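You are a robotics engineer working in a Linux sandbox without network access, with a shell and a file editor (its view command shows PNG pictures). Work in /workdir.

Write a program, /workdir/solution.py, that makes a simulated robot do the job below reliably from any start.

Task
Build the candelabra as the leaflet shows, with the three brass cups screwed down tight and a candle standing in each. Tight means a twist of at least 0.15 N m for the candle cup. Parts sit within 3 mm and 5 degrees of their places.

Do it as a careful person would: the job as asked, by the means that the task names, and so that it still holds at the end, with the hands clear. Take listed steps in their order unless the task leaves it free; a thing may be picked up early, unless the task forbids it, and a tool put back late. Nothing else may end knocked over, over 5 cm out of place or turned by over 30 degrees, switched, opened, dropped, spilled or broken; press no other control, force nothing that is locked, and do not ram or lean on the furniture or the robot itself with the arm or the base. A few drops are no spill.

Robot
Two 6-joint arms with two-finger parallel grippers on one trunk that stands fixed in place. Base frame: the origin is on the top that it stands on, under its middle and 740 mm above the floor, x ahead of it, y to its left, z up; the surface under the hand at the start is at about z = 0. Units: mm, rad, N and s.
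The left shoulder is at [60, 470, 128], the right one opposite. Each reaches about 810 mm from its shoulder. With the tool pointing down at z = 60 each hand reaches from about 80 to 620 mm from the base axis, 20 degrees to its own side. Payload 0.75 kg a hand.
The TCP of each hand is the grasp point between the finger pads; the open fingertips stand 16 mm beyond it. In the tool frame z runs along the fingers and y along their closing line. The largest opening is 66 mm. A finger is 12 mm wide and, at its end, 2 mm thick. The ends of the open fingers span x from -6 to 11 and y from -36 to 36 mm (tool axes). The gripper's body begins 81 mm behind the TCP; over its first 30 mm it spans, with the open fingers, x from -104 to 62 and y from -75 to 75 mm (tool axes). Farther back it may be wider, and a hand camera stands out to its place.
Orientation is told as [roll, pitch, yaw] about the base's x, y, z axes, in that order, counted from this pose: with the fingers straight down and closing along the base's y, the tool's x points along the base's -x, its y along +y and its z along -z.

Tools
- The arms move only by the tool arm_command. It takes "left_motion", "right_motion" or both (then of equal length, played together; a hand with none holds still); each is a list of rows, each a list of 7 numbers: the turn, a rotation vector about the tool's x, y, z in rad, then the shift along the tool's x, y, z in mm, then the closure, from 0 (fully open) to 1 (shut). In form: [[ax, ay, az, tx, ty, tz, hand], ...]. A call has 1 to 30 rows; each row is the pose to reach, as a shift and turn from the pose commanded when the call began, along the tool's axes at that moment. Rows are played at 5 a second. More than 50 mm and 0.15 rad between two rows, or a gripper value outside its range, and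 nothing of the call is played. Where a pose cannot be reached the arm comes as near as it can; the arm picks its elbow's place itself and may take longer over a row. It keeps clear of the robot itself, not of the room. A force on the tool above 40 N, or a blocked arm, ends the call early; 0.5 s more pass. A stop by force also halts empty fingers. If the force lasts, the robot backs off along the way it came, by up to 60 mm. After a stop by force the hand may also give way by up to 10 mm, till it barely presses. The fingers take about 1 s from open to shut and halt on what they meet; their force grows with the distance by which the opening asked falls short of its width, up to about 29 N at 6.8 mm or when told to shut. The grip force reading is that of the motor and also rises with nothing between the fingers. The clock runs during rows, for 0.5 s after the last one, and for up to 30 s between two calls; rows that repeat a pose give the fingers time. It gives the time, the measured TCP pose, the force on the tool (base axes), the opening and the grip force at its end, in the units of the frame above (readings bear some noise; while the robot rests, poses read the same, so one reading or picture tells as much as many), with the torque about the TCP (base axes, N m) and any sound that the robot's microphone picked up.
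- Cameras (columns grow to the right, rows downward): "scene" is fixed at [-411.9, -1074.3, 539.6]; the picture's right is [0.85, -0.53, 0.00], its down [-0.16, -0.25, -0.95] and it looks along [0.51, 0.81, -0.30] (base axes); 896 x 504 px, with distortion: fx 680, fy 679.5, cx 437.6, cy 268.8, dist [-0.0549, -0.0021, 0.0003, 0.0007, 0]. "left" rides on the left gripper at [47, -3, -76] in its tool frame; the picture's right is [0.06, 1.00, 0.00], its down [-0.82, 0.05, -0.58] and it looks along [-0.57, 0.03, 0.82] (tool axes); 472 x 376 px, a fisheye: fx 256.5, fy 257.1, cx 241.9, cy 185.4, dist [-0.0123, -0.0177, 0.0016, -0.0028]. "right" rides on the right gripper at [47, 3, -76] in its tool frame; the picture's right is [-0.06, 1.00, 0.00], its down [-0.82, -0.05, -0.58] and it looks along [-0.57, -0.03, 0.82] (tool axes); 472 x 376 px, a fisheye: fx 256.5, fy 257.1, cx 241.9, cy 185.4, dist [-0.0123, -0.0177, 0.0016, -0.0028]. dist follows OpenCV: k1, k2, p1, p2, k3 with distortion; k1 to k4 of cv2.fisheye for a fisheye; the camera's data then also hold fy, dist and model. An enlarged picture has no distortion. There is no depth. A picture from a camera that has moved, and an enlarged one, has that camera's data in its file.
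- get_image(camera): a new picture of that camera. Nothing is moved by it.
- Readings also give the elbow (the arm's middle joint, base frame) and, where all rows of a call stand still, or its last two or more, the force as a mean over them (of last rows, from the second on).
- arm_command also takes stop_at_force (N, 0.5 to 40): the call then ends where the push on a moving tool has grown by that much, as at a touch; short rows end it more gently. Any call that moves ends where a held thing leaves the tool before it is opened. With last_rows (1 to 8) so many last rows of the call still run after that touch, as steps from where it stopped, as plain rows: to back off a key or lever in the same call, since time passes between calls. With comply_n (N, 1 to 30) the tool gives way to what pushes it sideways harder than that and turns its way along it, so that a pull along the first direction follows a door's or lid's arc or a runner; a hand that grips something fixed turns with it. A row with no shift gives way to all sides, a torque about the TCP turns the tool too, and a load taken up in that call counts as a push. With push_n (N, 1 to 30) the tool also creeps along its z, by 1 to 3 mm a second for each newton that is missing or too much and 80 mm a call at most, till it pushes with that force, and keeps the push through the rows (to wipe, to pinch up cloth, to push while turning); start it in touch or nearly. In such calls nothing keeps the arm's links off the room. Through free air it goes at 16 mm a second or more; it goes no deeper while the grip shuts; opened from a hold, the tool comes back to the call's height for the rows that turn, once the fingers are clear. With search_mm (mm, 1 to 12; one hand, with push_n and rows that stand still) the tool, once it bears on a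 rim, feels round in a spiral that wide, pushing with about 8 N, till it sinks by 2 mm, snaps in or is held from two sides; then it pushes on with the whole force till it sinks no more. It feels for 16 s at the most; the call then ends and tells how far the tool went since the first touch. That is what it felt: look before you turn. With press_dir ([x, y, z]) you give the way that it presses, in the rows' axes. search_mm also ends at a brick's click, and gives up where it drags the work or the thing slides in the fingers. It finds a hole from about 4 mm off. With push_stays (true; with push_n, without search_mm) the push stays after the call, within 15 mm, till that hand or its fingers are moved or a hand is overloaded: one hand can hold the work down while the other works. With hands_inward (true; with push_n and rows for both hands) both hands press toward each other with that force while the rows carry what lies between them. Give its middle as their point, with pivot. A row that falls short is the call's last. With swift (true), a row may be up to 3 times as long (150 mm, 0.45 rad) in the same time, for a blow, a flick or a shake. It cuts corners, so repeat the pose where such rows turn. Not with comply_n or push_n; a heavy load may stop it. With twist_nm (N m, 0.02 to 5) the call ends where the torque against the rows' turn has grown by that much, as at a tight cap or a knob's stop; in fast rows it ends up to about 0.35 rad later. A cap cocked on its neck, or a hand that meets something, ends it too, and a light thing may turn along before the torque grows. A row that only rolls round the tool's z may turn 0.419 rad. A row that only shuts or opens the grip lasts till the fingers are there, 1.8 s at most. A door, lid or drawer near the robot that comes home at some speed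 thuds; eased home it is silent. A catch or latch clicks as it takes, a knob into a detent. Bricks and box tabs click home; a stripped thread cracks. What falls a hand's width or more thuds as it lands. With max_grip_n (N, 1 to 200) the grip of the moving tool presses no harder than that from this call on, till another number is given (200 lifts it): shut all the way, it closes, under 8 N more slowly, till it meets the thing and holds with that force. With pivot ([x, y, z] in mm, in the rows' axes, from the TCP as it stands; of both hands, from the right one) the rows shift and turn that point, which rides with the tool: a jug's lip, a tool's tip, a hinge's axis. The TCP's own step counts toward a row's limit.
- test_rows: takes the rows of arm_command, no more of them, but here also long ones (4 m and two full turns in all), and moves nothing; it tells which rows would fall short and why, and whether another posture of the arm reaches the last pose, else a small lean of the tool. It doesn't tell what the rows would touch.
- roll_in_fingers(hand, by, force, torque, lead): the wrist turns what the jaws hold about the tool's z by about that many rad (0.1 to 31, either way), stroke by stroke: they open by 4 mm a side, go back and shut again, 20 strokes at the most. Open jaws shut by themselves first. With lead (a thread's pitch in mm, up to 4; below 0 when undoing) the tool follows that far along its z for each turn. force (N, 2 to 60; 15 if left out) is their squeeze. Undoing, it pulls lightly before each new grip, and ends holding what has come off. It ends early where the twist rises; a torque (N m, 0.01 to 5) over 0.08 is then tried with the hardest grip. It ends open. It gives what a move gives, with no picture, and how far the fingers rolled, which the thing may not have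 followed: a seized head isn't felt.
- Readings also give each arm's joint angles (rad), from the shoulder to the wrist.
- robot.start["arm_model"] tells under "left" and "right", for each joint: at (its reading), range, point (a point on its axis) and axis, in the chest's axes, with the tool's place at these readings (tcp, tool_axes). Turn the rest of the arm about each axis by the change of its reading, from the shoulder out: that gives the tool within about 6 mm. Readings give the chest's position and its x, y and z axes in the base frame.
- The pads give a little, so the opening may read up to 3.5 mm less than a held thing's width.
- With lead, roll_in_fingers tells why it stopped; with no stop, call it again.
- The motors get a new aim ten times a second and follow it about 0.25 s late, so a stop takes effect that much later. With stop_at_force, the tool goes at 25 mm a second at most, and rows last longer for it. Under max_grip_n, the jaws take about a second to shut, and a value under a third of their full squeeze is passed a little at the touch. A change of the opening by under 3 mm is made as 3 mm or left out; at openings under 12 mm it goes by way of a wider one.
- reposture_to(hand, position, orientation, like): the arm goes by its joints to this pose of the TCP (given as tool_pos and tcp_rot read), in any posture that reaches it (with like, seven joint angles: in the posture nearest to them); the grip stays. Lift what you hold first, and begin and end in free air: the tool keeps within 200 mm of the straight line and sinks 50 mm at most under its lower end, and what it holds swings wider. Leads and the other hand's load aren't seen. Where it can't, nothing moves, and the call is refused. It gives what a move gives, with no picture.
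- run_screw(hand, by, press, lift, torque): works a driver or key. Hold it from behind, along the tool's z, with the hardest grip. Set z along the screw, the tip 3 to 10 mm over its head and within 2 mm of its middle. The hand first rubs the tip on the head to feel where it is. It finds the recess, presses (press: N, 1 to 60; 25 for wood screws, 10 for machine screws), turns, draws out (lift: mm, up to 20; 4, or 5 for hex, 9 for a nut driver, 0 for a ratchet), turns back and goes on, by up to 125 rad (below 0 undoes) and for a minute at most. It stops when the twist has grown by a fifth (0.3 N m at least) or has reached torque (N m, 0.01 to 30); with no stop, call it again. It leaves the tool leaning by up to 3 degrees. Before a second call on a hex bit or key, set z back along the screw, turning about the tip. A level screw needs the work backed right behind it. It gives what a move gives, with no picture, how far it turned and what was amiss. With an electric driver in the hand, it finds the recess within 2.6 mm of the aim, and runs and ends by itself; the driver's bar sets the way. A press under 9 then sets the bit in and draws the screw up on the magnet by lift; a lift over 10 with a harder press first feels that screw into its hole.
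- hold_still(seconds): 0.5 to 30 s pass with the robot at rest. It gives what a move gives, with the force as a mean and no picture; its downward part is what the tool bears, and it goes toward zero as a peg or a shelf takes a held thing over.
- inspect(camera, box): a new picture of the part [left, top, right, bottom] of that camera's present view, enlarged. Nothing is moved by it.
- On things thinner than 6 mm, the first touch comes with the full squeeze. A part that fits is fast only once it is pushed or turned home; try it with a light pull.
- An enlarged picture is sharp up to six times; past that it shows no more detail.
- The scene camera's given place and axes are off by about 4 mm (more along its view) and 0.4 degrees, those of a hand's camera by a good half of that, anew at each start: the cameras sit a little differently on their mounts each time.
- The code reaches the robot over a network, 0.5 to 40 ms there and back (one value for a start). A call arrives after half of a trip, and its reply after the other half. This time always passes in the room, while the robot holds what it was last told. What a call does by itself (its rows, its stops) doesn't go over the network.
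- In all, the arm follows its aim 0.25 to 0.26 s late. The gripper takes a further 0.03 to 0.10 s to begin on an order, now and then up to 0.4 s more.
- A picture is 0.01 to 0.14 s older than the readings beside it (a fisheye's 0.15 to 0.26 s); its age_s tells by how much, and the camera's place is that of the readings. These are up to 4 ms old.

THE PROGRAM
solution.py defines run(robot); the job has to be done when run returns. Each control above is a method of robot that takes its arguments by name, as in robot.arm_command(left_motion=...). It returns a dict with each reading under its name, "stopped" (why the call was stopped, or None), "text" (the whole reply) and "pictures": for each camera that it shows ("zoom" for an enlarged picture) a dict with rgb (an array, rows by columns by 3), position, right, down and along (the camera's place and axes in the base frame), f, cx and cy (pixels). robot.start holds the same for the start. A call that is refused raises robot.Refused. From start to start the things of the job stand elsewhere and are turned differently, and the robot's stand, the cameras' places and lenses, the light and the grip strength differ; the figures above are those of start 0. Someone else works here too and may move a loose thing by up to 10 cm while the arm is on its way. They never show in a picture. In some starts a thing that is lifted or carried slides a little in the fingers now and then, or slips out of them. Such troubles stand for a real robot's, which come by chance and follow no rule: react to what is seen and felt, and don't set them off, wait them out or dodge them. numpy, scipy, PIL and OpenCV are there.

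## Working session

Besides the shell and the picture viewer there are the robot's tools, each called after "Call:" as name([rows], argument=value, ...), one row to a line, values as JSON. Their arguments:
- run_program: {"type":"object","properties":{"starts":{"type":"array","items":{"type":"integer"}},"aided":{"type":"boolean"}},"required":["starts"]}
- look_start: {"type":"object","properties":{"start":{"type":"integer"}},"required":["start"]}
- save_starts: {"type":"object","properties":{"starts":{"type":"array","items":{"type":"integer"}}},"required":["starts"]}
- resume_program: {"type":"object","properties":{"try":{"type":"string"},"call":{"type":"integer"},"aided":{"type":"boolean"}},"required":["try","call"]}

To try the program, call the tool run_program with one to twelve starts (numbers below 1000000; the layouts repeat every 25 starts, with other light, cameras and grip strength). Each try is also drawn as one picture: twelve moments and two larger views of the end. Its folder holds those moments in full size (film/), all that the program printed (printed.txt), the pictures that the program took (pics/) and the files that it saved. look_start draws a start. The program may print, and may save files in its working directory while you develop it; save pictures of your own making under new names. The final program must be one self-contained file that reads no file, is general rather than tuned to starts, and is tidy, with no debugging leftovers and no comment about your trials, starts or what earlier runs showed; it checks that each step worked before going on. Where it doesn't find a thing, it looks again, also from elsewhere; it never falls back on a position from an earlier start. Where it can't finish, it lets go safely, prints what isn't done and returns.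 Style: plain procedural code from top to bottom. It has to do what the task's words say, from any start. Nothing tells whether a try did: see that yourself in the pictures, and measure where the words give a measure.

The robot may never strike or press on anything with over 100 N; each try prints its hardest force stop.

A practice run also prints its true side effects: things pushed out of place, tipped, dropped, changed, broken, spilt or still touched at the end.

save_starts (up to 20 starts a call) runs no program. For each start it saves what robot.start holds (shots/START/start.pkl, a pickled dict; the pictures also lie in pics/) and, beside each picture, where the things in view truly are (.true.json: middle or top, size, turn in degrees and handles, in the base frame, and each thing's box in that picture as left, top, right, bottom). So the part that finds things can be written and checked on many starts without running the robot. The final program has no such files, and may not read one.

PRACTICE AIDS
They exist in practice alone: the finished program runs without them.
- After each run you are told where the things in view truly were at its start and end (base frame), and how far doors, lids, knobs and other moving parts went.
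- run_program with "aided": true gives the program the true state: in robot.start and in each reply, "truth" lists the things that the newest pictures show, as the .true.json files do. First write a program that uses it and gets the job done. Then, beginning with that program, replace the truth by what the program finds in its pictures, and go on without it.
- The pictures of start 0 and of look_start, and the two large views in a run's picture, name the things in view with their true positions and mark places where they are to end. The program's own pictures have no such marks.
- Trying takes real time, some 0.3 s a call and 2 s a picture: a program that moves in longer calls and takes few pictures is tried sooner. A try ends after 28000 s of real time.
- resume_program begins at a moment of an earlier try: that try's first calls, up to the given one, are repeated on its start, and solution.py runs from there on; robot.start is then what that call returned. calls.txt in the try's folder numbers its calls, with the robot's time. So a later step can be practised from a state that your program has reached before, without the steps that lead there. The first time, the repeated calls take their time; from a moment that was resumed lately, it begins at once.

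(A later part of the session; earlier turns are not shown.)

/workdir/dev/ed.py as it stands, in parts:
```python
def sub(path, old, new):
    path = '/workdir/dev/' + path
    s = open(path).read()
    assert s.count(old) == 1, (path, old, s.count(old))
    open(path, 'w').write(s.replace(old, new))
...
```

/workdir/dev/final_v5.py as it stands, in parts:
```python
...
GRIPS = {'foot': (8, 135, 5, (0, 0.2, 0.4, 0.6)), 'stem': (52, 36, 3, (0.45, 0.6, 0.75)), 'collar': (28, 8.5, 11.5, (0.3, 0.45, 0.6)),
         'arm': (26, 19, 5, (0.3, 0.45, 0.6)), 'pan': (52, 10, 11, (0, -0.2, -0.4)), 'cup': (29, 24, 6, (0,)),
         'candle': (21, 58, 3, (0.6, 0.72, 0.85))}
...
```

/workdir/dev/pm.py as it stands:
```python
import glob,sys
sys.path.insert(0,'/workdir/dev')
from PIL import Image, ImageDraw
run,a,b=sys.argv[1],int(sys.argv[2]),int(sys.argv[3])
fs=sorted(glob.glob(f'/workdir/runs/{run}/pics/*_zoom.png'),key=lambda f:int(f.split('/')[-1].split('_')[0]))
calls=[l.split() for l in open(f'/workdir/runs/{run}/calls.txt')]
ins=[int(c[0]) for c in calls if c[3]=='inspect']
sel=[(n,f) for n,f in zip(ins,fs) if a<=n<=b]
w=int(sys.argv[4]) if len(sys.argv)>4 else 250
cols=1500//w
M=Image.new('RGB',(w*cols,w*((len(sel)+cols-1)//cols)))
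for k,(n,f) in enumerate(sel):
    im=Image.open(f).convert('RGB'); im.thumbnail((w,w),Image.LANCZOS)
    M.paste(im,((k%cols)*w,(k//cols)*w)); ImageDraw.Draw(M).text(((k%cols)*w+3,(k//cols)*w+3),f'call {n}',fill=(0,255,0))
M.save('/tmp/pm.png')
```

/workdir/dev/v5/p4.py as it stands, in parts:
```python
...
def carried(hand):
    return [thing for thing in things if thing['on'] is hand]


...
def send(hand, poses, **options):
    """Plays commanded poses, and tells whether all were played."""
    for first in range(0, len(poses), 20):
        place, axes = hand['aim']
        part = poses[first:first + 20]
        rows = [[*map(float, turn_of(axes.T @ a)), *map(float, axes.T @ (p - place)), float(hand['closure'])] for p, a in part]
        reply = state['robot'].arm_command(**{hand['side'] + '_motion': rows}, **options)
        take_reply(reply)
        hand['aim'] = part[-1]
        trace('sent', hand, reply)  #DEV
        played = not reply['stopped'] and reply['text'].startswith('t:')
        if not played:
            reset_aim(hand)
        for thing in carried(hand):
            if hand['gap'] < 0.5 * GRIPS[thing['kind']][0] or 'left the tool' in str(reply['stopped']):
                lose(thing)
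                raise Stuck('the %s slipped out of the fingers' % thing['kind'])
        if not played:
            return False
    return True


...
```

Call:
run_program(starts=[132,135,136,137,138,139,140,142,143,146,147,169])

```text
start 132: the program ran to its end; ended at 1212 s after 1064 calls; force stops 0; side effects: none; picture: runs/056_start132/film.png
truly, at the start (base frame, mm): candelabra foot middle [259.0, 96.0, 83.0], turned -105.0 degrees; china stem middle [245.0, -250.0, 50.0], turned 180.0 degrees; brass collar middle [253.0, -335.0, 19.0], turned -177.0 degrees; brass arm middle [320.0, -310.0, 42.0], turned -90.0 degrees; drip pan middle [272.0, 440.0, 19.0], turned 177.0 degrees; dinner candle middle [415.0, -285.0, 78.0], turned 180.0 degrees; drip pan middle [248.0, 350.0, 19.0], turned 180.0 degrees; dinner candle middle [415.0, -345.0, 78.0], turned 180.0 degrees; drip pan middle [248.0, 265.0, 19.0], turned 180.0 degrees; dinner candle middle [415.0, -405.0, 78.0], turned 180.0 degrees; candle cup middle [332.0, 435.0, 30.0], turned 180.0 degrees; candle cup middle [332.0, 350.0, 30.0], turned 180.0 degrees; candle cup middle [332.0, 265.0, 30.0], turned 180.0 degrees; leaflet middle [597.0, 341.0, 133.0], turned -80.0 degrees
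truly, at the end (base frame, mm): candelabra foot middle [265.0, 49.0, 83.0], turned -113.0 degrees; china stem middle [265.0, 48.0, 72.0], turned 103.0 degrees; brass collar middle [265.0, 49.0, 116.0], turned -48.0 degrees; brass arm middle [265.0, 49.0, 125.0], turned 22.0 degrees; drip pan middle [348.0, 82.0, 143.0], turned 35.0 degrees; dinner candle middle [349.0, 83.0, 227.0], turned -49.0 degrees; drip pan middle [183.0, 15.0, 143.0], turned 15.0 degrees; dinner candle middle [265.0, 49.0, 243.0], turned -44.0 degrees; drip pan middle [265.0, 49.0, 159.0], turned 98.0 degrees; dinner candle middle [182.0, 15.0, 227.0], turned -26.0 degrees; candle cup middle [349.0, 83.0, 160.0], turned -173.0 degrees; candle cup middle [182.0, 15.0, 160.0], turned -136.0 degrees; candle cup middle [265.0, 49.0, 176.0], turned -117.0 degrees; jar medallion middle [210.0, 650.0, 16.0], turned -90.0 degrees; leaflet middle [597.0, 341.0, 133.0], turned -80.0 degrees
The candelabra is built.

start 135: the program ran to its end; ended at 1148 s after 1013 calls; force stops 0; side effects: none; picture: runs/056_start135/film.png
truly, at the start (base frame, mm): candelabra foot middle [300.0, 95.0, 83.0], turned -95.0 degrees; china stem middle [245.0, -250.0, 50.0], turned 180.0 degrees; brass collar middle [252.0, -307.0, 19.0], turned 171.0 degrees; brass arm middle [320.0, -310.0, 42.0], turned -90.0 degrees; drip pan middle [248.0, 435.0, 19.0], turned 180.0 degrees; dinner candle middle [415.0, -285.0, 78.0], turned 180.0 degrees; drip pan middle [275.0, 343.0, 19.0], turned -178.0 degrees; dinner candle middle [415.0, -345.0, 78.0], turned 180.0 degrees; drip pan middle [248.0, 265.0, 19.0], turned 180.0 degrees; dinner candle middle [415.0, -405.0, 78.0], turned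 180.0 degrees; candle cup middle [332.0, 435.0, 30.0], turned 180.0 degrees; candle cup middle [332.0, 350.0, 30.0], turned 180.0 degrees; candle cup middle [332.0, 265.0, 30.0], turned 180.0 degrees; leaflet middle [647.0, 382.0, 133.0], turned -90.0 degrees
truly, at the end (base frame, mm): candelabra foot middle [250.0, 34.0, 83.0], turned -93.0 degrees; china stem middle [250.0, 35.0, 72.0], turned -114.0 degrees; brass collar middle [251.0, 34.0, 116.0], turned -110.0 degrees; brass arm middle [250.0, 35.0, 125.0], turned 29.0 degrees; drip pan middle [328.0, 78.0, 143.0], turned -138.0 degrees; dinner candle middle [329.0, 78.0, 227.0], turned -65.0 degrees; drip pan middle [172.0, -9.0, 143.0], turned -170.0 degrees; dinner candle middle [250.0, 35.0, 243.0], turned -53.0 degrees; drip pan middle [250.0, 34.0, 159.0], turned 74.0 degrees; dinner candle middle [171.0, -9.0, 227.0], turned -38.0 degrees; candle cup middle [329.0, 79.0, 160.0], turned -160.0 degrees; candle cup middle [172.0, -9.0, 160.0], turned -149.0 degrees; candle cup middle [250.0, 34.0, 176.0], turned -127.0 degrees; jar medallion middle [210.0, 650.0, 16.0], turned -90.0 degrees; leaflet middle [647.0, 382.0, 133.0], turned -90.0 degrees
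The candelabra is built.

start 136: the program ran to its end; ended at 1145 s after 983 calls; force stops 0; side effects: none; picture: runs/056_start136/film.png
truly, at the start (base frame, mm): candelabra foot middle [244.0, 145.0, 83.0], turned -66.0 degrees; china stem middle [195.0, -200.0, 50.0], turned 180.0 degrees; brass collar middle [225.0, -277.0, 19.0], turned -170.0 degrees; brass arm middle [270.0, -260.0, 42.0], turned -90.0 degrees; drip pan middle [198.0, 485.0, 19.0], turned 180.0 degrees; dinner candle middle [365.0, -235.0, 78.0], turned 180.0 degrees; drip pan middle [198.0, 400.0, 19.0], turned 180.0 degrees; dinner candle middle [365.0, -295.0, 78.0], turned 180.0 degrees; drip pan middle [198.0, 315.0, 19.0], turned 180.0 degrees; dinner candle middle [365.0, -355.0, 78.0], turned 180.0 degrees; candle cup middle [282.0, 485.0, 30.0], turned 180.0 degrees; candle cup middle [282.0, 400.0, 30.0], turned 180.0 degrees; candle cup middle [282.0, 315.0, 30.0], turned 180.0 degrees; leaflet middle [543.0, 374.0, 133.0], turned -107.0 degrees
truly, at the end (base frame, mm): candelabra foot middle [258.0, 36.0, 83.0], turned -57.0 degrees; china stem middle [258.0, 36.0, 72.0], turned 130.0 degrees; brass collar middle [258.0, 37.0, 116.0], turned -85.0 degrees; brass arm middle [257.0, 36.0, 125.0], turned -157.0 degrees; drip pan middle [175.0, 1.0, 143.0], turned -139.0 degrees; dinner candle middle [340.0, 72.0, 227.0], turned -51.0 degrees; drip pan middle [341.0, 71.0, 143.0], turned -110.0 degrees; dinner candle middle [258.0, 36.0, 243.0], turned -53.0 degrees; drip pan middle [258.0, 36.0, 159.0], turned 69.0 degrees; dinner candle middle [174.0, 1.0, 227.0], turned 154.0 degrees; candle cup middle [175.0, 1.0, 160.0], turned -165.0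 degrees; candle cup middle [340.0, 72.0, 160.0], turned -86.0 degrees; candle cup middle [258.0, 36.0, 176.0], turned -87.0 degrees; leaflet middle [543.0, 374.0, 133.0], turned -107.0 degrees
The candelabra is built.

start 137: the program ran to its end; ended at 1160 s after 968 calls; force stops 0; side effects: none; picture: runs/056_start137/film.png
truly, at the start (base frame, mm): candelabra foot middle [319.0, 92.0, 83.0], turned -108.0 degrees; china stem middle [245.0, -250.0, 50.0], turned 180.0 degrees; brass collar middle [249.0, -310.0, 19.0], turned 162.0 degrees; brass arm middle [320.0, -310.0, 42.0], turned -90.0 degrees; drip pan middle [248.0, 435.0, 19.0], turned 180.0 degrees; dinner candle middle [415.0, -285.0, 78.0], turned 180.0 degrees; drip pan middle [248.0, 350.0, 19.0], turned 180.0 degrees; dinner candle middle [415.0, -345.0, 78.0], turned 180.0 degrees; drip pan middle [248.0, 265.0, 19.0], turned 180.0 degrees; dinner candle middle [415.0, -405.0, 78.0], turned 180.0 degrees; candle cup middle [332.0, 435.0, 30.0], turned 180.0 degrees; candle cup middle [332.0, 350.0, 30.0], turned 180.0 degrees; candle cup middle [332.0, 265.0, 30.0], turned 180.0 degrees; leaflet middle [616.0, 345.0, 133.0], turned -71.0 degrees
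truly, at the end (base frame, mm): candelabra foot middle [268.0, 47.0, 83.0], turned -115.0 degrees; china stem middle [268.0, 47.0, 72.0], turned -60.0 degrees; brass collar middle [268.0, 47.0, 116.0], turned -89.0 degrees; brass arm middle [268.0, 47.0, 125.0], turned 23.0 degrees; drip pan middle [351.0, 82.0, 143.0], turned -155.0 degrees; dinner candle middle [351.0, 82.0, 227.0], turned -38.0 degrees; drip pan middle [186.0, 12.0, 143.0], turned 125.0 degrees; dinner candle middle [268.0, 47.0, 243.0], turned -38.0 degrees; drip pan middle [268.0, 46.0, 159.0], turned 111.0 degrees; dinner candle middle [185.0, 12.0, 227.0], turned -27.0 degrees; candle cup middle [351.0, 81.0, 160.0], turned -162.0 degrees; candle cup middle [185.0, 12.0, 160.0], turned -106.0 degrees; candle cup middle [268.0, 47.0, 176.0], turned -113.0 degrees; jar medallion middle [210.0, 650.0, 16.0], turned -90.0 degrees; leaflet middle [616.0, 345.0, 133.0], turned -71.0 degrees
The candelabra is built.

start 138: the program ran to its end; ended at 1179 s after 984 calls; force stops 0; side effects: none; picture: runs/056_start138/film.png
truly, at the start (base frame, mm): candelabra foot middle [284.0, 79.0, 83.0], turned -64.0 degrees; china stem middle [245.0, -250.0, 50.0], turned 180.0 degrees; brass collar middle [257.0, -321.0, 19.0], turned -152.0 degrees; brass arm middle [320.0, -310.0, 42.0], turned -90.0 degrees; drip pan middle [275.0, 433.0, 19.0], turned -179.0 degrees; dinner candle middle [415.0, -285.0, 78.0], turned 180.0 degrees; drip pan middle [248.0, 350.0, 19.0], turned 180.0 degrees; dinner candle middle [415.0, -345.0, 78.0], turned 180.0 degrees; drip pan middle [271.0, 258.0, 19.0], turned -175.0 degrees; dinner candle middle [415.0, -405.0, 78.0], turned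 180.0 degrees; candle cup middle [332.0, 435.0, 30.0], turned 180.0 degrees; candle cup middle [332.0, 350.0, 30.0], turned 180.0 degrees; candle cup middle [332.0, 265.0, 30.0], turned 180.0 degrees; leaflet middle [612.0, 296.0, 133.0], turned -84.0 degrees
truly, at the end (base frame, mm): candelabra foot middle [280.0, 43.0, 83.0], turned -82.0 degrees; china stem middle [280.0, 43.0, 72.0], turned -109.0 degrees; brass collar middle [281.0, 44.0, 116.0], turned -37.0 degrees; brass arm middle [280.0, 44.0, 125.0], turned 16.0 degrees; drip pan middle [367.0, 67.0, 143.0], turned 162.0 degrees; dinner candle middle [366.0, 68.0, 227.0], turned -65.0 degrees; drip pan middle [194.0, 19.0, 143.0], turned 143.0 degrees; dinner candle middle [280.0, 43.0, 243.0], turned -38.0 degrees; drip pan middle [280.0, 43.0, 159.0], turned -108.0 degrees; dinner candle middle [193.0, 19.0, 227.0], turned -27.0 degrees; candle cup middle [367.0, 68.0, 160.0], turned -158.0 degrees; candle cup middle [194.0, 19.0, 160.0], turned -147.0 degrees; candle cup middle [280.0, 43.0, 176.0], turned -153.0 degrees; jar medallion middle [210.0, 650.0, 16.0], turned -90.0 degrees; brass bridge middle [120.0, 650.0, 24.0], turned -90.0 degrees; leaflet middle [612.0, 296.0, 133.0], turned -84.0 degrees
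The candelabra is built.

start 139: the program ran to its end; ended at 1204 s after 973 calls; force stops 0; side effects: none; picture: runs/056_start139/film.png
truly, at the start (base frame, mm): candelabra foot middle [319.0, 138.0, 83.0], turned -58.0 degrees; china stem middle [245.0, -200.0, 50.0], turned 180.0 degrees; brass collar middle [242.0, -327.0, 19.0], turned 175.0 degrees; brass arm middle [320.0, -260.0, 42.0], turned -90.0 degrees; drip pan middle [248.0, 483.0, 19.0], turned 179.0 degrees; dinner candle middle [415.0, -235.0, 78.0], turned 180.0 degrees; drip pan middle [248.0, 400.0, 19.0], turned 180.0 degrees; dinner candle middle [415.0, -295.0, 78.0], turned 180.0 degrees; drip pan middle [267.0, 330.0, 19.0], turned 176.0 degrees; dinner candle middle [415.0, -355.0, 78.0], turned 180.0 degrees; candle cup middle [332.0, 485.0, 30.0], turned 180.0 degrees; candle cup middle [332.0, 400.0, 30.0], turned 180.0 degrees; candle cup middle [332.0, 315.0, 30.0], turned 180.0 degrees; leaflet middle [593.0, 368.0, 133.0], turned -88.0 degrees
truly, at the end (base frame, mm): candelabra foot middle [252.0, 45.0, 83.0], turned -78.0 degrees; china stem middle [251.0, 46.0, 72.0], turned -108.0 degrees; brass collar middle [252.0, 45.0, 116.0], turned 117.0 degrees; brass arm middle [252.0, 45.0, 125.0], turned 20.0 degrees; drip pan middle [337.0, 76.0, 143.0], turned 167.0 degrees; dinner candle middle [336.0, 76.0, 227.0], turned -51.0 degrees; drip pan middle [167.0, 13.0, 143.0], turned 42.0 degrees; dinner candle middle [252.0, 45.0, 243.0], turned -52.0 degrees; drip pan middle [252.0, 45.0, 159.0], turned 5.0 degrees; dinner candle middle [168.0, 14.0, 227.0], turned -26.0 degrees; candle cup middle [336.0, 76.0, 160.0], turned -161.0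 degrees; candle cup middle [167.0, 14.0, 160.0], turned -134.0 degrees; candle cup middle [252.0, 45.0, 176.0], turned -137.0 degrees; leaflet middle [593.0, 368.0, 133.0], turned -88.0 degrees; jar medallion middle [210.0, 700.0, 16.0], turned -90.0 degrees; brass bridge middle [120.0, 700.0, 24.0], turned -90.0 degrees
Setback: the foot is not where it was expected
The candelabra is built.

start 140: the program ran to its end; ended at 1204 s after 1034 calls; force stops 0; side effects: none; picture: runs/056_start140/film.png
truly, at the start (base frame, mm): candelabra foot middle [306.0, 102.0, 83.0], turned -94.0 degrees; china stem middle [245.0, -250.0, 50.0], turned 180.0 degrees; brass collar middle [267.0, -390.0, 19.0], turned -177.0 degrees; brass arm middle [320.0, -310.0, 42.0], turned -90.0 degrees; drip pan middle [248.0, 435.0, 19.0], turned 180.0 degrees; dinner candle middle [415.0, -285.0, 78.0], turned 180.0 degrees; drip pan middle [248.0, 350.0, 19.0], turned 180.0 degrees; dinner candle middle [415.0, -345.0, 78.0], turned 180.0 degrees; drip pan middle [248.0, 265.0, 19.0], turned 180.0 degrees; dinner candle middle [415.0, -405.0, 78.0], turned 180.0 degrees; candle cup middle [332.0, 435.0, 30.0], turned 180.0 degrees; candle cup middle [332.0, 350.0, 30.0], turned 180.0 degrees; candle cup middle [332.0, 265.0, 30.0], turned 180.0 degrees; leaflet middle [615.0, 221.0, 133.0], turned -74.0 degrees
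truly, at the end (base frame, mm): candelabra foot middle [256.0, 37.0, 83.0], turned -99.0 degrees; china stem middle [256.0, 37.0, 72.0], turned 165.0 degrees; brass collar middle [257.0, 37.0, 116.0], turned -32.0 degrees; brass arm middle [256.0, 37.0, 125.0], turned -159.0 degrees; drip pan middle [172.0, 6.0, 143.0], turned 132.0 degrees; dinner candle middle [340.0, 69.0, 227.0], turned -51.0 degrees; drip pan middle [341.0, 69.0, 143.0], turned -69.0 degrees; dinner candle middle [256.0, 37.0, 243.0], turned -37.0 degrees; drip pan middle [256.0, 37.0, 159.0], turned -95.0 degrees; dinner candle middle [172.0, 6.0, 227.0], turned 170.0 degrees; candle cup middle [172.0, 6.0, 160.0], turned -133.0 degrees; candle cup middle [340.0, 69.0, 160.0], turned -132.0 degrees; candle cup middle [256.0, 37.0, 176.0], turned -119.0 degrees; jar medallion middle [210.0, 650.0, 16.0], turned -90.0 degrees; brass bridge middle [120.0, 650.0, 24.0], turned -90.0 degrees
Setback: the collar slipped out of the fingers
The candelabra is built.

start 142: the program ran to its end; ended at 1329 s after 1133 calls; force stops 0; side effects: none; picture: runs/056_start142/film.png
truly, at the start (base frame, mm): candelabra foot middle [207.0, 119.0, 83.0], turned -96.0 degrees; china stem middle [195.0, -200.0, 50.0], turned 180.0 degrees; brass collar middle [211.0, -328.0, 19.0], turned 168.0 degrees; brass arm middle [270.0, -260.0, 42.0], turned -90.0 degrees; drip pan middle [198.0, 485.0, 19.0], turned 180.0 degrees; dinner candle middle [365.0, -235.0, 78.0], turned 180.0 degrees; drip pan middle [198.0, 400.0, 19.0], turned 180.0 degrees; dinner candle middle [365.0, -295.0, 78.0], turned 180.0 degrees; drip pan middle [198.0, 315.0, 19.0], turned 180.0 degrees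; dinner candle middle [365.0, -355.0, 78.0], turned 180.0 degrees; candle cup middle [282.0, 485.0, 30.0], turned 180.0 degrees; candle cup middle [282.0, 400.0, 30.0], turned 180.0 degrees; candle cup middle [282.0, 315.0, 30.0], turned 180.0 degrees; leaflet middle [559.0, 374.0, 133.0], turned -106.0 degrees
truly, at the end (base frame, mm): candelabra foot middle [263.0, 43.0, 83.0], turned -74.0 degrees; china stem middle [263.0, 43.0, 72.0], turned -61.0 degrees; brass collar middle [263.0, 42.0, 116.0], turned -66.0 degrees; brass arm middle [263.0, 43.0, 125.0], turned -150.0 degrees; drip pan middle [186.0, -3.0, 143.0], turned -163.0 degrees; dinner candle middle [341.0, 88.0, 227.0], turned -53.0 degrees; drip pan middle [341.0, 87.0, 143.0], turned 92.0 degrees; dinner candle middle [263.0, 43.0, 243.0], turned -53.0 degrees; drip pan middle [263.0, 42.0, 159.0], turned 87.0 degrees; dinner candle middle [186.0, -3.0, 227.0], turned -41.0 degrees; candle cup middle [185.0, -2.0, 160.0], turned -131.0 degrees; candle cup middle [341.0, 88.0, 160.0], turned -145.0 degrees; candle cup middle [263.0, 43.0, 176.0], turned -155.0 degrees; leaflet middle [559.0, 374.0, 133.0], turned -106.0 degrees; jar medallion middle [160.0, 700.0, 16.0], turned -90.0 degrees
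Setback: the cup slipped out of the fingers
Setback: the cup slipped out of the fingers
Setback: the cup does not go on
The candelabra is built.

start 143: the program ran to its end; ended at 1153 s after 982 calls; force stops 0; side effects: none; picture: runs/056_start143/film.png
truly, at the start (base frame, mm): candelabra foot middle [245.0, 116.0, 83.0], turned -85.0 degrees; china stem middle [245.0, -250.0, 50.0], turned 180.0 degrees; brass collar middle [266.0, -315.0, 19.0], turned 155.0 degrees; brass arm middle [320.0, -310.0, 42.0], turned -90.0 degrees; drip pan middle [270.0, 446.0, 19.0], turned -180.0 degrees; dinner candle middle [415.0, -285.0, 78.0], turned 180.0 degrees; drip pan middle [264.0, 373.0, 19.0], turned 179.0 degrees; dinner candle middle [415.0, -345.0, 78.0], turned 180.0 degrees; drip pan middle [270.0, 294.0, 19.0], turned -174.0 degrees; dinner candle middle [415.0, -405.0, 78.0], turned 180.0 degrees; candle cup middle [332.0, 435.0, 30.0], turned 180.0 degrees; candle cup middle [332.0, 350.0, 30.0], turned 180.0 degrees; candle cup middle [332.0, 265.0, 30.0], turned 180.0 degrees; leaflet middle [610.0, 294.0, 133.0], turned -75.0 degrees
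truly, at the end (base frame, mm): candelabra foot middle [261.0, 44.0, 83.0], turned -90.0 degrees; china stem middle [262.0, 44.0, 72.0], turned 75.0 degrees; brass collar middle [262.0, 44.0, 116.0], turned -89.0 degrees; brass arm middle [261.0, 44.0, 125.0], turned 25.0 degrees; drip pan middle [343.0, 81.0, 143.0], turned 64.0 degrees; dinner candle middle [344.0, 82.0, 227.0], turned -57.0 degrees; drip pan middle [179.0, 5.0, 143.0], turned 148.0 degrees; dinner candle middle [261.0, 44.0, 243.0], turned -59.0 degrees; drip pan middle [261.0, 44.0, 159.0], turned 44.0 degrees; dinner candle middle [181.0, 5.0, 227.0], turned 154.0 degrees; candle cup middle [343.0, 82.0, 160.0], turned -152.0 degrees; candle cup middle [180.0, 5.0, 160.0], turned -150.0 degrees; candle cup middle [261.0, 44.0, 176.0], turned -127.0 degrees; jar medallion middle [210.0, 650.0, 16.0], turned -90.0 degrees; leaflet middle [610.0, 294.0, 133.0], turned -75.0 degrees
The candelabra is built.

start 146: the program ran to its end; ended at 1194 s after 995 calls; force stops 0; side effects: none; picture: runs/056_start146/film.png
truly, at the start (base frame, mm): candelabra foot middle [243.0, 82.0, 83.0], turned -87.0 degrees; china stem middle [245.0, -250.0, 50.0], turned 180.0 degrees; brass collar middle [257.0, -378.0, 19.0], turned 155.0 degrees; brass arm middle [320.0, -310.0, 42.0], turned -90.0 degrees; drip pan middle [248.0, 435.0, 19.0], turned 180.0 degrees; dinner candle middle [415.0, -285.0, 78.0], turned 180.0 degrees; drip pan middle [271.0, 362.0, 19.0], turned -176.0 degrees; dinner candle middle [415.0, -345.0, 78.0], turned 180.0 degrees; drip pan middle [248.0, 265.0, 19.0], turned 180.0 degrees; dinner candle middle [415.0, -405.0, 78.0], turned 180.0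 degrees; candle cup middle [332.0, 435.0, 30.0], turned 180.0 degrees; candle cup middle [332.0, 350.0, 30.0], turned 180.0 degrees; candle cup middle [332.0, 265.0, 30.0], turned 180.0 degrees; leaflet middle [642.0, 240.0, 133.0], turned -86.0 degrees
truly, at the end (base frame, mm): candelabra foot middle [268.0, 50.0, 83.0], turned -94.0 degrees; china stem middle [268.0, 50.0, 72.0], turned -46.0 degrees; brass collar middle [269.0, 50.0, 116.0], turned -60.0 degrees; brass arm middle [268.0, 50.0, 125.0], turned 26.0 degrees; drip pan middle [348.0, 90.0, 143.0], turned 137.0 degrees; dinner candle middle [349.0, 90.0, 227.0], turned -49.0 degrees; drip pan middle [187.0, 10.0, 143.0], turned 21.0 degrees; dinner candle middle [268.0, 50.0, 243.0], turned -57.0 degrees; drip pan middle [268.0, 50.0, 159.0], turned -89.0 degrees; dinner candle middle [188.0, 10.0, 227.0], turned -26.0 degrees; candle cup middle [349.0, 90.0, 160.0], turned -167.0 degrees; candle cup middle [187.0, 10.0, 160.0], turned -61.0 degrees; candle cup middle [268.0, 50.0, 176.0], turned -44.0 degrees; jar medallion middle [210.0, 650.0, 16.0], turned -90.0 degrees
Setback: the foot is not where it was expected
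The candelabra is built.

start 147: the program ran to its end; ended at 1153 s after 968 calls; force stops 0; side effects: none; picture: runs/056_start147/film.png
truly, at the start (base frame, mm): candelabra foot middle [225.0, 110.0, 83.0], turned -69.0 degrees; china stem middle [245.0, -250.0, 50.0], turned 180.0 degrees; brass collar middle [274.0, -376.0, 19.0], turned 162.0 degrees; brass arm middle [320.0, -310.0, 42.0], turned -90.0 degrees; drip pan middle [248.0, 435.0, 19.0], turned 180.0 degrees; dinner candle middle [415.0, -285.0, 78.0], turned 180.0 degrees; drip pan middle [248.0, 350.0, 19.0], turned 173.0 degrees; dinner candle middle [415.0, -345.0, 78.0], turned 180.0 degrees; drip pan middle [248.0, 265.0, 19.0], turned 180.0 degrees; dinner candle middle [415.0, -405.0, 78.0], turned 180.0 degrees; candle cup middle [332.0, 435.0, 30.0], turned 180.0 degrees; candle cup middle [332.0, 350.0, 30.0], turned 180.0 degrees; candle cup middle [332.0, 265.0, 30.0], turned 180.0 degrees; leaflet middle [599.0, 296.0, 133.0], turned -76.0 degrees
truly, at the end (base frame, mm): candelabra foot middle [266.0, 42.0, 83.0], turned -77.0 degrees; china stem middle [267.0, 43.0, 72.0], turned -90.0 degrees; brass collar middle [266.0, 42.0, 116.0], turned -99.0 degrees; brass arm middle [266.0, 43.0, 125.0], turned 17.0 degrees; drip pan middle [352.0, 68.0, 143.0], turned 57.0 degrees; dinner candle middle [353.0, 69.0, 227.0], turned -63.0 degrees; drip pan middle [180.0, 17.0, 143.0], turned 153.0 degrees; dinner candle middle [266.0, 42.0, 243.0], turned -37.0 degrees; drip pan middle [266.0, 42.0, 159.0], turned 129.0 degrees; dinner candle middle [180.0, 17.0, 227.0], turned -26.0 degrees; candle cup middle [352.0, 68.0, 160.0], turned -148.0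 degrees; candle cup middle [180.0, 17.0, 160.0], turned 146.0 degrees; candle cup middle [266.0, 42.0, 176.0], turned -140.0 degrees; jar medallion middle [210.0, 650.0, 16.0], turned -90.0 degrees; leaflet middle [599.0, 296.0, 133.0], turned -76.0 degrees; brass bridge middle [120.0, 650.0, 24.0], turned -90.0 degrees
The candelabra is built.

start 169: the program ran to its end; ended at 1165 s after 949 calls; force stops 1, the hardest at 40 N; side effects: none; picture: runs/056_start169/film.png
truly, at the start (base frame, mm): candelabra foot middle [224.0, 141.0, 83.0], turned -126.0 degrees; china stem middle [195.0, -200.0, 50.0], turned 180.0 degrees; brass collar middle [214.0, -325.0, 19.0], turned 169.0 degrees; brass arm middle [270.0, -260.0, 42.0], turned -90.0 degrees; drip pan middle [198.0, 485.0, 19.0], turned 180.0 degrees; dinner candle middle [365.0, -235.0, 78.0], turned 180.0 degrees; drip pan middle [222.0, 383.0, 19.0], turned 178.0 degrees; dinner candle middle [365.0, -295.0, 78.0], turned 180.0 degrees; drip pan middle [198.0, 315.0, 19.0], turned 180.0 degrees; dinner candle middle [365.0, -355.0, 78.0], turned 180.0 degrees; candle cup middle [282.0, 485.0, 30.0], turned 180.0 degrees; candle cup middle [282.0, 400.0, 30.0], turned 180.0 degrees; candle cup middle [282.0, 315.0, 30.0], turned 180.0 degrees; leaflet middle [484.0, 345.0, 133.0], turned -105.0 degrees
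truly, at the end (base frame, mm): candelabra foot middle [255.0, 44.0, 83.0], turned -76.0 degrees; china stem middle [254.0, 43.0, 72.0], turned -126.0 degrees; brass collar middle [255.0, 43.0, 116.0], turned -83.0 degrees; brass arm middle [254.0, 44.0, 125.0], turned 17.0 degrees; drip pan middle [339.0, 71.0, 143.0], turned 57.0 degrees; dinner candle middle [340.0, 71.0, 227.0], turned -64.0 degrees; drip pan middle [168.0, 17.0, 143.0], turned -161.0 degrees; dinner candle middle [255.0, 44.0, 243.0], turned -53.0 degrees; drip pan middle [255.0, 44.0, 159.0], turned -93.0 degrees; dinner candle middle [169.0, 17.0, 227.0], turned -41.0 degrees; candle cup middle [340.0, 71.0, 160.0], turned 160.0 degrees; candle cup middle [168.0, 17.0, 160.0], turned 145.0 degrees; candle cup middle [255.0, 44.0, 176.0], turned -170.0 degrees; leaflet middle [484.0, 345.0, 133.0], turned -105.0 degrees
Setback: the way was blocked
Setback: the foot slipped out of the fingers
Setback: the hand does not get to the pan
The candelabra is built.
```

```bash
cd /workdir; cmp solution.py dev/final_v5.py && echo same; ls runs/056_start169; cat runs/056_start169/printed.txt; sed -n 60,175p runs/056_start169/calls.txt | awk '{printf "%s:%s%s ", $1,$2,substr($4,1,1)}'
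```

```text
same
calls.txt
film
film.png
pics
printed.txt
solution.py
Setback: the way was blocked
Setback: the foot slipped out of the fingers
Setback: the hand does not get to the pan
The candelabra is built.
60:87.5i 61:87.7i 62:87.9i 63:88.1i 64:93.0a 65:95.3a 66:95.8i 67:96.0i 68:96.2i 69:96.4i 70:96.7i 71:96.9i 72:101.7a 73:104.0a 74:108.1a 75:108.6i 76:110.3a 77:110.8i 78:112.5a 79:113.0i 80:114.7a 81:115.2i 82:117.4a 83:117.9i 84:119.4a 85:121.6a 86:122.9a 87:124.8a 88:127.4a 89:129.6a 90:130.1i 91:130.4i 92:132.5a 93:135.4a 94:135.9i 95:137.8a 96:138.3i 97:140.0a 98:140.5i 99:141.5a 100:143.1a 101:143.5i 102:145.8a 103:146.2i 104:150.7a 105:151.2i 106:152.8a 107:154.3a 108:155.7a 109:157.6a 110:158.1i 111:161.9a 112:165.7a 113:166.2i 114:168.8a 115:169.3i 116:172.1a 117:172.5i 118:172.8i 119:174.4a 120:179.0a 121:179.5i 122:181.2a 123:181.7i 124:183.4a 125:183.8i 126:185.5a 127:186.0i 128:188.2a 129:188.6i 130:193.3a 131:193.7i 132:193.9i 133:194.1i 134:195.6a 135:196.0i 136:196.2i 137:197.5a 138:199.0a 139:199.5i 140:199.6i 141:201.1a 142:201.6i 143:201.7i 144:203.5a 145:205.4a 146:206.9a 147:208.4a 148:209.4a 149:210.7a 150:212.6a 151:213.1i 152:213.3i 153:215.1a 154:219.7a 155:220.9a 156:221.3i 157:223.2a 158:223.6i 159:225.4a 160:225.9i 161:227.5a 162:228.0i 163:230.0a 164:230.5i 165:235.5a 166:238.0a 167:238.5i 168:238.9i 169:239.1i 170:240.6a 171:241.1i 172:241.3i 173:243.5a 174:243.9i 175:244.1i 
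```

View /workdir/runs/056_start169/film.png

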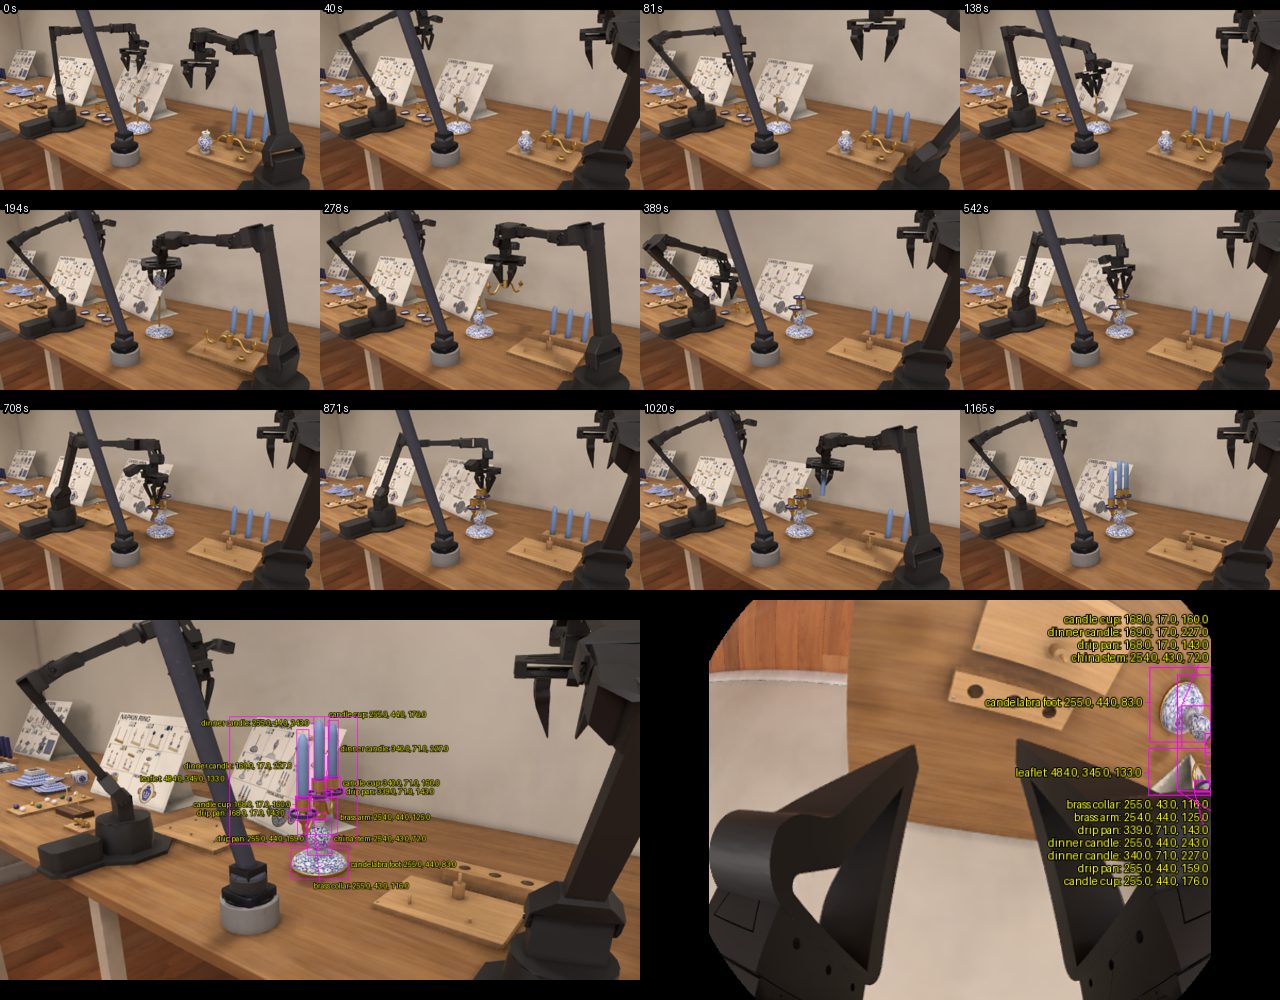

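View /workdir/runs/056_start142/film.png

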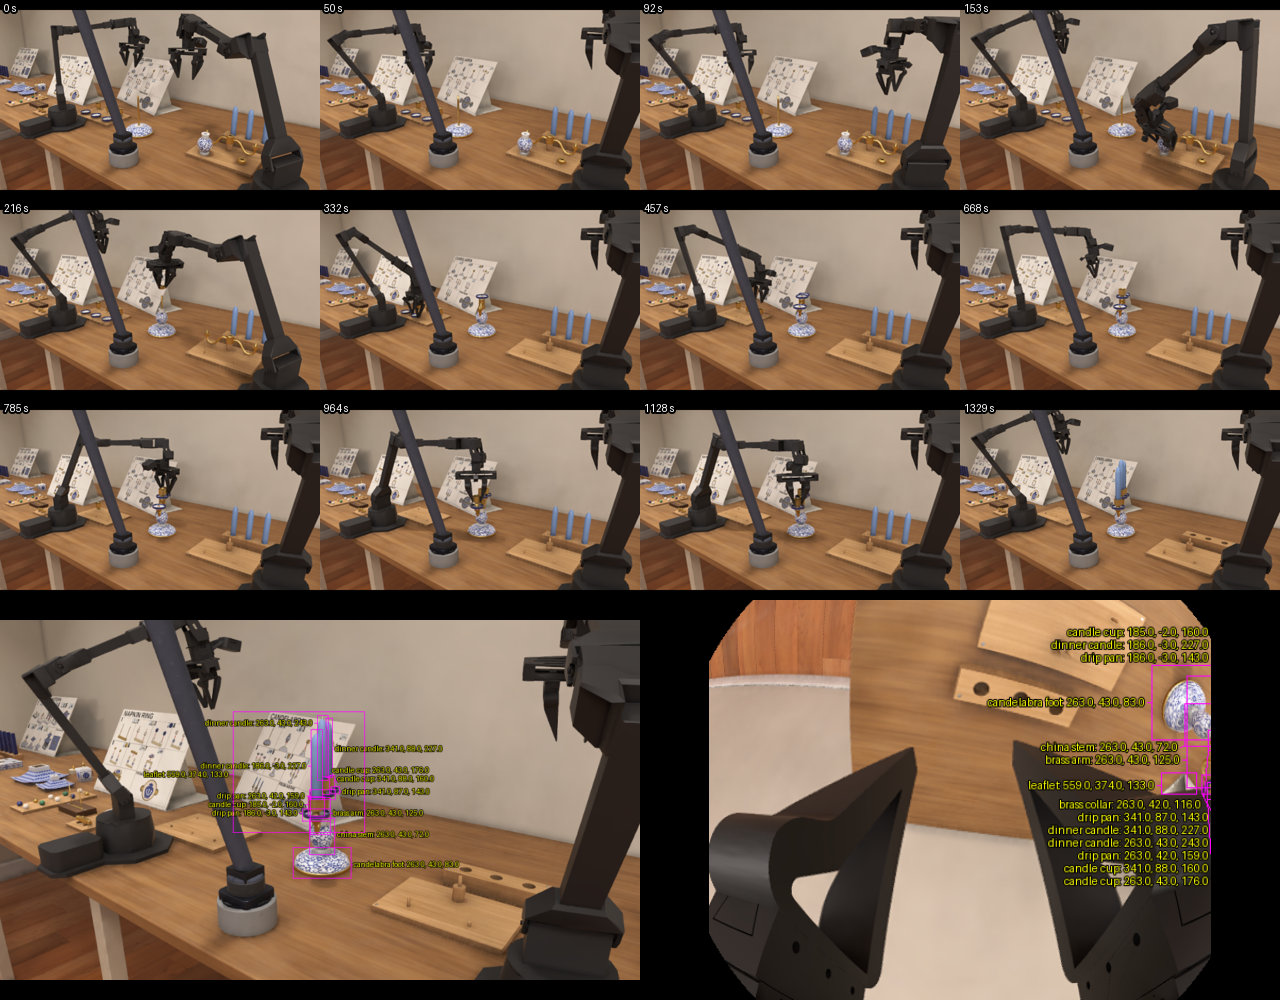

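```bash
cd /workdir; cat > solution.py <<'EOF'


def run(robot):
    r = robot.start
    print(r.get('stopped'), '|', str(r.get('text'))[:700])
    for camera in ('scene', 'left'):
        r = robot.get_image(camera=camera)
        print([(t['name'], t['centre'], t.get('tilt')) for t in r.get('truth') or [] if t['name'] == 'candelabra foot'])
EOF
python3 dev/pm.py 056_start169 75 91 375
```

```text
(no output)
```

Call:
resume_program(try="056_start169", call=82, aided=true)

```text
start 169: the program ran to its end; ended at 117 s after 2 calls; force stops 0; side effects: cand foot is still touched; picture: runs/057_start169/film.png
truly, at the start (base frame, mm): candelabra foot middle [224.0, 141.0, 83.0], turned -126.0 degrees; china stem middle [195.0, -200.0, 50.0], turned 180.0 degrees; brass collar middle [214.0, -325.0, 19.0], turned 169.0 degrees; brass arm middle [270.0, -260.0, 42.0], turned -90.0 degrees; drip pan middle [198.0, 485.0, 19.0], turned 180.0 degrees; dinner candle middle [365.0, -235.0, 78.0], turned 180.0 degrees; drip pan middle [222.0, 383.0, 19.0], turned 178.0 degrees; dinner candle middle [365.0, -295.0, 78.0], turned 180.0 degrees; drip pan middle [198.0, 315.0, 19.0], turned 180.0 degrees; dinner candle middle [365.0, -355.0, 78.0], turned 180.0 degrees; candle cup middle [282.0, 485.0, 30.0], turned 180.0 degrees; candle cup middle [282.0, 400.0, 30.0], turned 180.0 degrees; candle cup middle [282.0, 315.0, 30.0], turned 180.0 degrees; leaflet middle [484.0, 345.0, 133.0], turned -105.0 degrees
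truly, at the end (base frame, mm): candelabra foot middle [223.0, 144.0, 106.0], turned -127.0 degrees; china stem middle [195.0, -200.0, 50.0], turned 180.0 degrees; brass collar middle [214.0, -325.0, 19.0], turned 169.0 degrees; brass arm middle [270.0, -260.0, 42.0], turned -90.0 degrees; drip pan middle [198.0, 485.0, 19.0], turned 180.0 degrees; dinner candle middle [365.0, -235.0, 78.0], turned 180.0 degrees; drip pan middle [222.0, 383.0, 19.0], turned 178.0 degrees; dinner candle middle [365.0, -295.0, 78.0], turned 180.0 degrees; drip pan middle [198.0, 315.0, 19.0], turned 180.0 degrees; dinner candle middle [365.0, -355.0, 78.0], turned 180.0 degrees; candle cup middle [282.0, 485.0, 30.0], turned 180.0 degrees; candle cup middle [282.0, 400.0, 30.0], turned 180.0 degrees; candle cup middle [282.0, 315.0, 30.0], turned 180.0 degrees; leaflet middle [484.0, 345.0, 133.0], turned -105.0 degrees
None | t: 117.4
left_tool_pos: [221.6, 154.7, 163.4]
left_tcp_rot: [0.021, -0.132, -0.499]
left_ft_force: [1.1, -3.0, -15.8]
left_torque: [-0.19, -0.1, -0.03]
left_finger_gap: 7.3
left_grip_force: 32.1
left_joint angles: [1.152, -0.054, 0.0, 1.857, -0.101, 1.246, 0.682]
left_elbow: [77.9, 430.2, 431.3]
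right_tool_pos: [260.0, -389.2, 332.1]
right_tcp_rot: [0.056, -0.192, 0.328]
right_ft_force: [0.6, -0.9, -1.7]
right_torque: [0.02, 0.03, 0.02]
right_finger_gap: 65.9
right_grip_force: 0.1
right_joint angles: [0.333, -0.534, 0.0, 1.724, 0.056, 1.758, 0.014]
right_elbow: [-36.0, -503.0, 417.0]
left joints allow a turn about the tool's z of: [3.665, -2.269]
chest position: [0.2, 0.1, 127.8]
chest axes:
[('candelabra foot', [223.0, 144.0, 106.0], 1)]
[('candelabra foot', [223.0, 144.0, 106.0], 1)]
```

Call:
resume_program(try="056_start169", call=84, aided=true)

```text
start 169: the program ran to its end; ended at 119 s after 2 calls; force stops 1, the hardest at 40 N; side effects: none; picture: runs/058_start169/film.png
truly, at the start (base frame, mm): candelabra foot middle [224.0, 141.0, 83.0], turned -126.0 degrees; china stem middle [195.0, -200.0, 50.0], turned 180.0 degrees; brass collar middle [214.0, -325.0, 19.0], turned 169.0 degrees; brass arm middle [270.0, -260.0, 42.0], turned -90.0 degrees; drip pan middle [198.0, 485.0, 19.0], turned 180.0 degrees; dinner candle middle [365.0, -235.0, 78.0], turned 180.0 degrees; drip pan middle [222.0, 383.0, 19.0], turned 178.0 degrees; dinner candle middle [365.0, -295.0, 78.0], turned 180.0 degrees; drip pan middle [198.0, 315.0, 19.0], turned 180.0 degrees; dinner candle middle [365.0, -355.0, 78.0], turned 180.0 degrees; candle cup middle [282.0, 485.0, 30.0], turned 180.0 degrees; candle cup middle [282.0, 400.0, 30.0], turned 180.0 degrees; candle cup middle [282.0, 315.0, 30.0], turned 180.0 degrees; leaflet middle [484.0, 345.0, 133.0], turned -105.0 degrees
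truly, at the end (base frame, mm): candelabra foot middle [223.0, 145.0, 83.0], turned -127.0 degrees; china stem middle [195.0, -200.0, 50.0], turned 180.0 degrees; brass collar middle [214.0, -325.0, 19.0], turned 169.0 degrees; brass arm middle [270.0, -260.0, 42.0], turned -90.0 degrees; drip pan middle [198.0, 485.0, 19.0], turned 180.0 degrees; dinner candle middle [365.0, -235.0, 78.0], turned 180.0 degrees; drip pan middle [222.0, 383.0, 19.0], turned 178.0 degrees; dinner candle middle [365.0, -295.0, 78.0], turned 180.0 degrees; drip pan middle [198.0, 315.0, 19.0], turned 180.0 degrees; dinner candle middle [365.0, -355.0, 78.0], turned 180.0 degrees; candle cup middle [282.0, 485.0, 30.0], turned 180.0 degrees; candle cup middle [282.0, 400.0, 30.0], turned 180.0 degrees; candle cup middle [282.0, 315.0, 30.0], turned 180.0 degrees; leaflet middle [484.0, 345.0, 133.0], turned -105.0 degrees
stopped in row 4 (left hand): the force on the tool passed its limit at 40 N (the readings are from after the stop); the commanded pose is now the measured one | t: 119.4
left_tool_pos: [222.0, 152.5, 186.1]
left_tcp_rot: [0.009, -0.157, -0.501]
left_ft_force: [-0.7, -0.6, 3.3]
left_torque: [0.33, 0.08, 0.01]
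left_finger_gap: 9.4
left_grip_force: 0.0
left_joint angles: [1.155, -0.077, 0.0, 1.81, -0.106, 1.292, 0.679]
left_elbow: [74.9, 437.2, 432.3]
right_tool_pos: [260.2, -389.1, 332.2]
right_tcp_rot: [0.056, -0.194, 0.328]
right_ft_force: [2.7, -0.3, 3.2]
right_torque: [-0.06, 0.23, 0.03]
right_finger_gap: 65.9
right_grip_force: 0.1
right_joint angles: [0.333, -0.534, 0.0, 1.724, 0.056, 1.758, 0.014]
right_elbow: [-36.0, -503.0, 417.0]
left joints allow a turn about the tool's z of: [3.665, -2.269]
chest position: [0.2, 0.1, 127.8]
chest axes: [[1.
[('candelabra foot', [223.0, 145.0, 83.0], 0)]
[('candelabra foot', [223.0, 145.0, 83.0], 0)]
```

Call:
resume_program(try="056_start169", call=86, aided=true)

```text
start 169: the program ran to its end; ended at 123 s after 2 calls; force stops 1, the hardest at 40 N; side effects: none; picture: runs/059_start169/film.png
truly, at the start (base frame, mm): candelabra foot middle [224.0, 141.0, 83.0], turned -126.0 degrees; china stem middle [195.0, -200.0, 50.0], turned 180.0 degrees; brass collar middle [214.0, -325.0, 19.0], turned 169.0 degrees; brass arm middle [270.0, -260.0, 42.0], turned -90.0 degrees; drip pan middle [198.0, 485.0, 19.0], turned 180.0 degrees; dinner candle middle [365.0, -235.0, 78.0], turned 180.0 degrees; drip pan middle [222.0, 383.0, 19.0], turned 178.0 degrees; dinner candle middle [365.0, -295.0, 78.0], turned 180.0 degrees; drip pan middle [198.0, 315.0, 19.0], turned 180.0 degrees; dinner candle middle [365.0, -355.0, 78.0], turned 180.0 degrees; candle cup middle [282.0, 485.0, 30.0], turned 180.0 degrees; candle cup middle [282.0, 400.0, 30.0], turned 180.0 degrees; candle cup middle [282.0, 315.0, 30.0], turned 180.0 degrees; leaflet middle [484.0, 345.0, 133.0], turned -105.0 degrees
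truly, at the end (base frame, mm): candelabra foot middle [223.0, 145.0, 83.0], turned -127.0 degrees; china stem middle [195.0, -200.0, 50.0], turned 180.0 degrees; brass collar middle [214.0, -325.0, 19.0], turned 169.0 degrees; brass arm middle [270.0, -260.0, 42.0], turned -90.0 degrees; drip pan middle [198.0, 485.0, 19.0], turned 180.0 degrees; dinner candle middle [365.0, -235.0, 78.0], turned 180.0 degrees; drip pan middle [222.0, 383.0, 19.0], turned 178.0 degrees; dinner candle middle [365.0, -295.0, 78.0], turned 180.0 degrees; drip pan middle [198.0, 315.0, 19.0], turned 180.0 degrees; dinner candle middle [365.0, -355.0, 78.0], turned 180.0 degrees; candle cup middle [282.0, 485.0, 30.0], turned 180.0 degrees; candle cup middle [282.0, 400.0, 30.0], turned 180.0 degrees; candle cup middle [282.0, 315.0, 30.0], turned 180.0 degrees; leaflet middle [484.0, 345.0, 133.0], turned -105.0 degrees
None | t: 122.9
left_tool_pos: [249.2, 52.3, 169.6]
left_tcp_rot: [-0.002, -0.169, -0.607]
left_ft_force: [-3.4, 8.4, -3.7]
left_mean force: [-3.06, 8.95, -3.17]
left_torque: [-0.29, -0.04, 0.01]
left_finger_gap: 23.9
left_grip_force: 0.2
left_joint angles: [1.185, 0.251, 0.0, 1.445, -0.093, 1.304, 0.595]
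left_elbow: [109.9, 348.0, 404.0]
right_tool_pos: [260.1, -388.9, 332.2]
right_tcp_rot: [0.058, -0.194, 0.328]
right_ft_force: [-1.4, 0.8, -1.7]
right_mean force: [-0.72, 0.52, -1.39]
right_torque: [-0.01, -0.22, -0.08]
right_finger_gap: 65.9
right_grip_force: 0.0
right_joint angles: [0.333, -0.534, 0.0, 1.724, 0.058, 1.758, 0.014]
right_elbow: [-36.0, -502.9, 417.1]
left joints allow a turn about
[('candelabra foot', [223.0, 145.0, 83.0], 0)]
[('candelabra foot', [223.0, 145.0, 83.0], 0)]
```

```bash
cd /workdir; cp dev/final_v5.py solution.py; ls runs | tail -4; ls runs/058_start169/pics
```

```text
056_start169
057_start169
058_start169
059_start169
104_scene.json
104_scene.png
105_left.json
105_left.png
```

```bash
cd /workdir; grep -c "foot slipped" runs/*/printed.txt | grep -v ":0"; cd dev; python3 - <<'EOF'
from ed import sub
sub('p4.py', """        for thing in carried(hand):
            if hand['gap'] < 0.5 * GRIPS[thing['kind']][0] or 'left the tool' in str(reply['stopped']):
""", """        empty = reply['stopped'] and ('left the tool' in reply['stopped'] or reply[hand['side'] + '_grip_force'] < 2)
        for thing in carried(hand):
            if empty or hand['gap'] < 0.5 * GRIPS[thing['kind']][0]:
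""")
EOF
cd ..; sed -i "s/'left the tool' in reply\['stopped'\]/'left the tool' in str(reply['stopped'])/" dev/p4.py; bash dev/final.sh; diff dev/final_v5.py solution.py; cp solution.py dev/final_v6.py; mkdir -p dev/v6; cp dev/p[1-8].py dev/v6/
```

```text
runs/028_start4/printed.txt:1
runs/056_start169/printed.txt:1
637:    samples = resample(np.zeros(6)) if np.trace(cov[:3, :3]) < 15 ** 2 else sample(picture, thing, centre - axes @ point, axes)
1118:        if any(np.linalg.norm(place - other) < 12 and np.trace(axes.T @ turned) > 2.8 for other, turned in checked):
 1997 13027 96647 solution.py
846a847
>         empty = reply['stopped'] and ('left the tool' in str(reply['stopped']) or reply[hand['side'] + '_grip_force'] < 2)
848c849
<             if hand['gap'] < 0.5 * GRIPS[thing['kind']][0] or 'left the tool' in str(reply['stopped']):
---
>             if empty or hand['gap'] < 0.5 * GRIPS[thing['kind']][0]:
```

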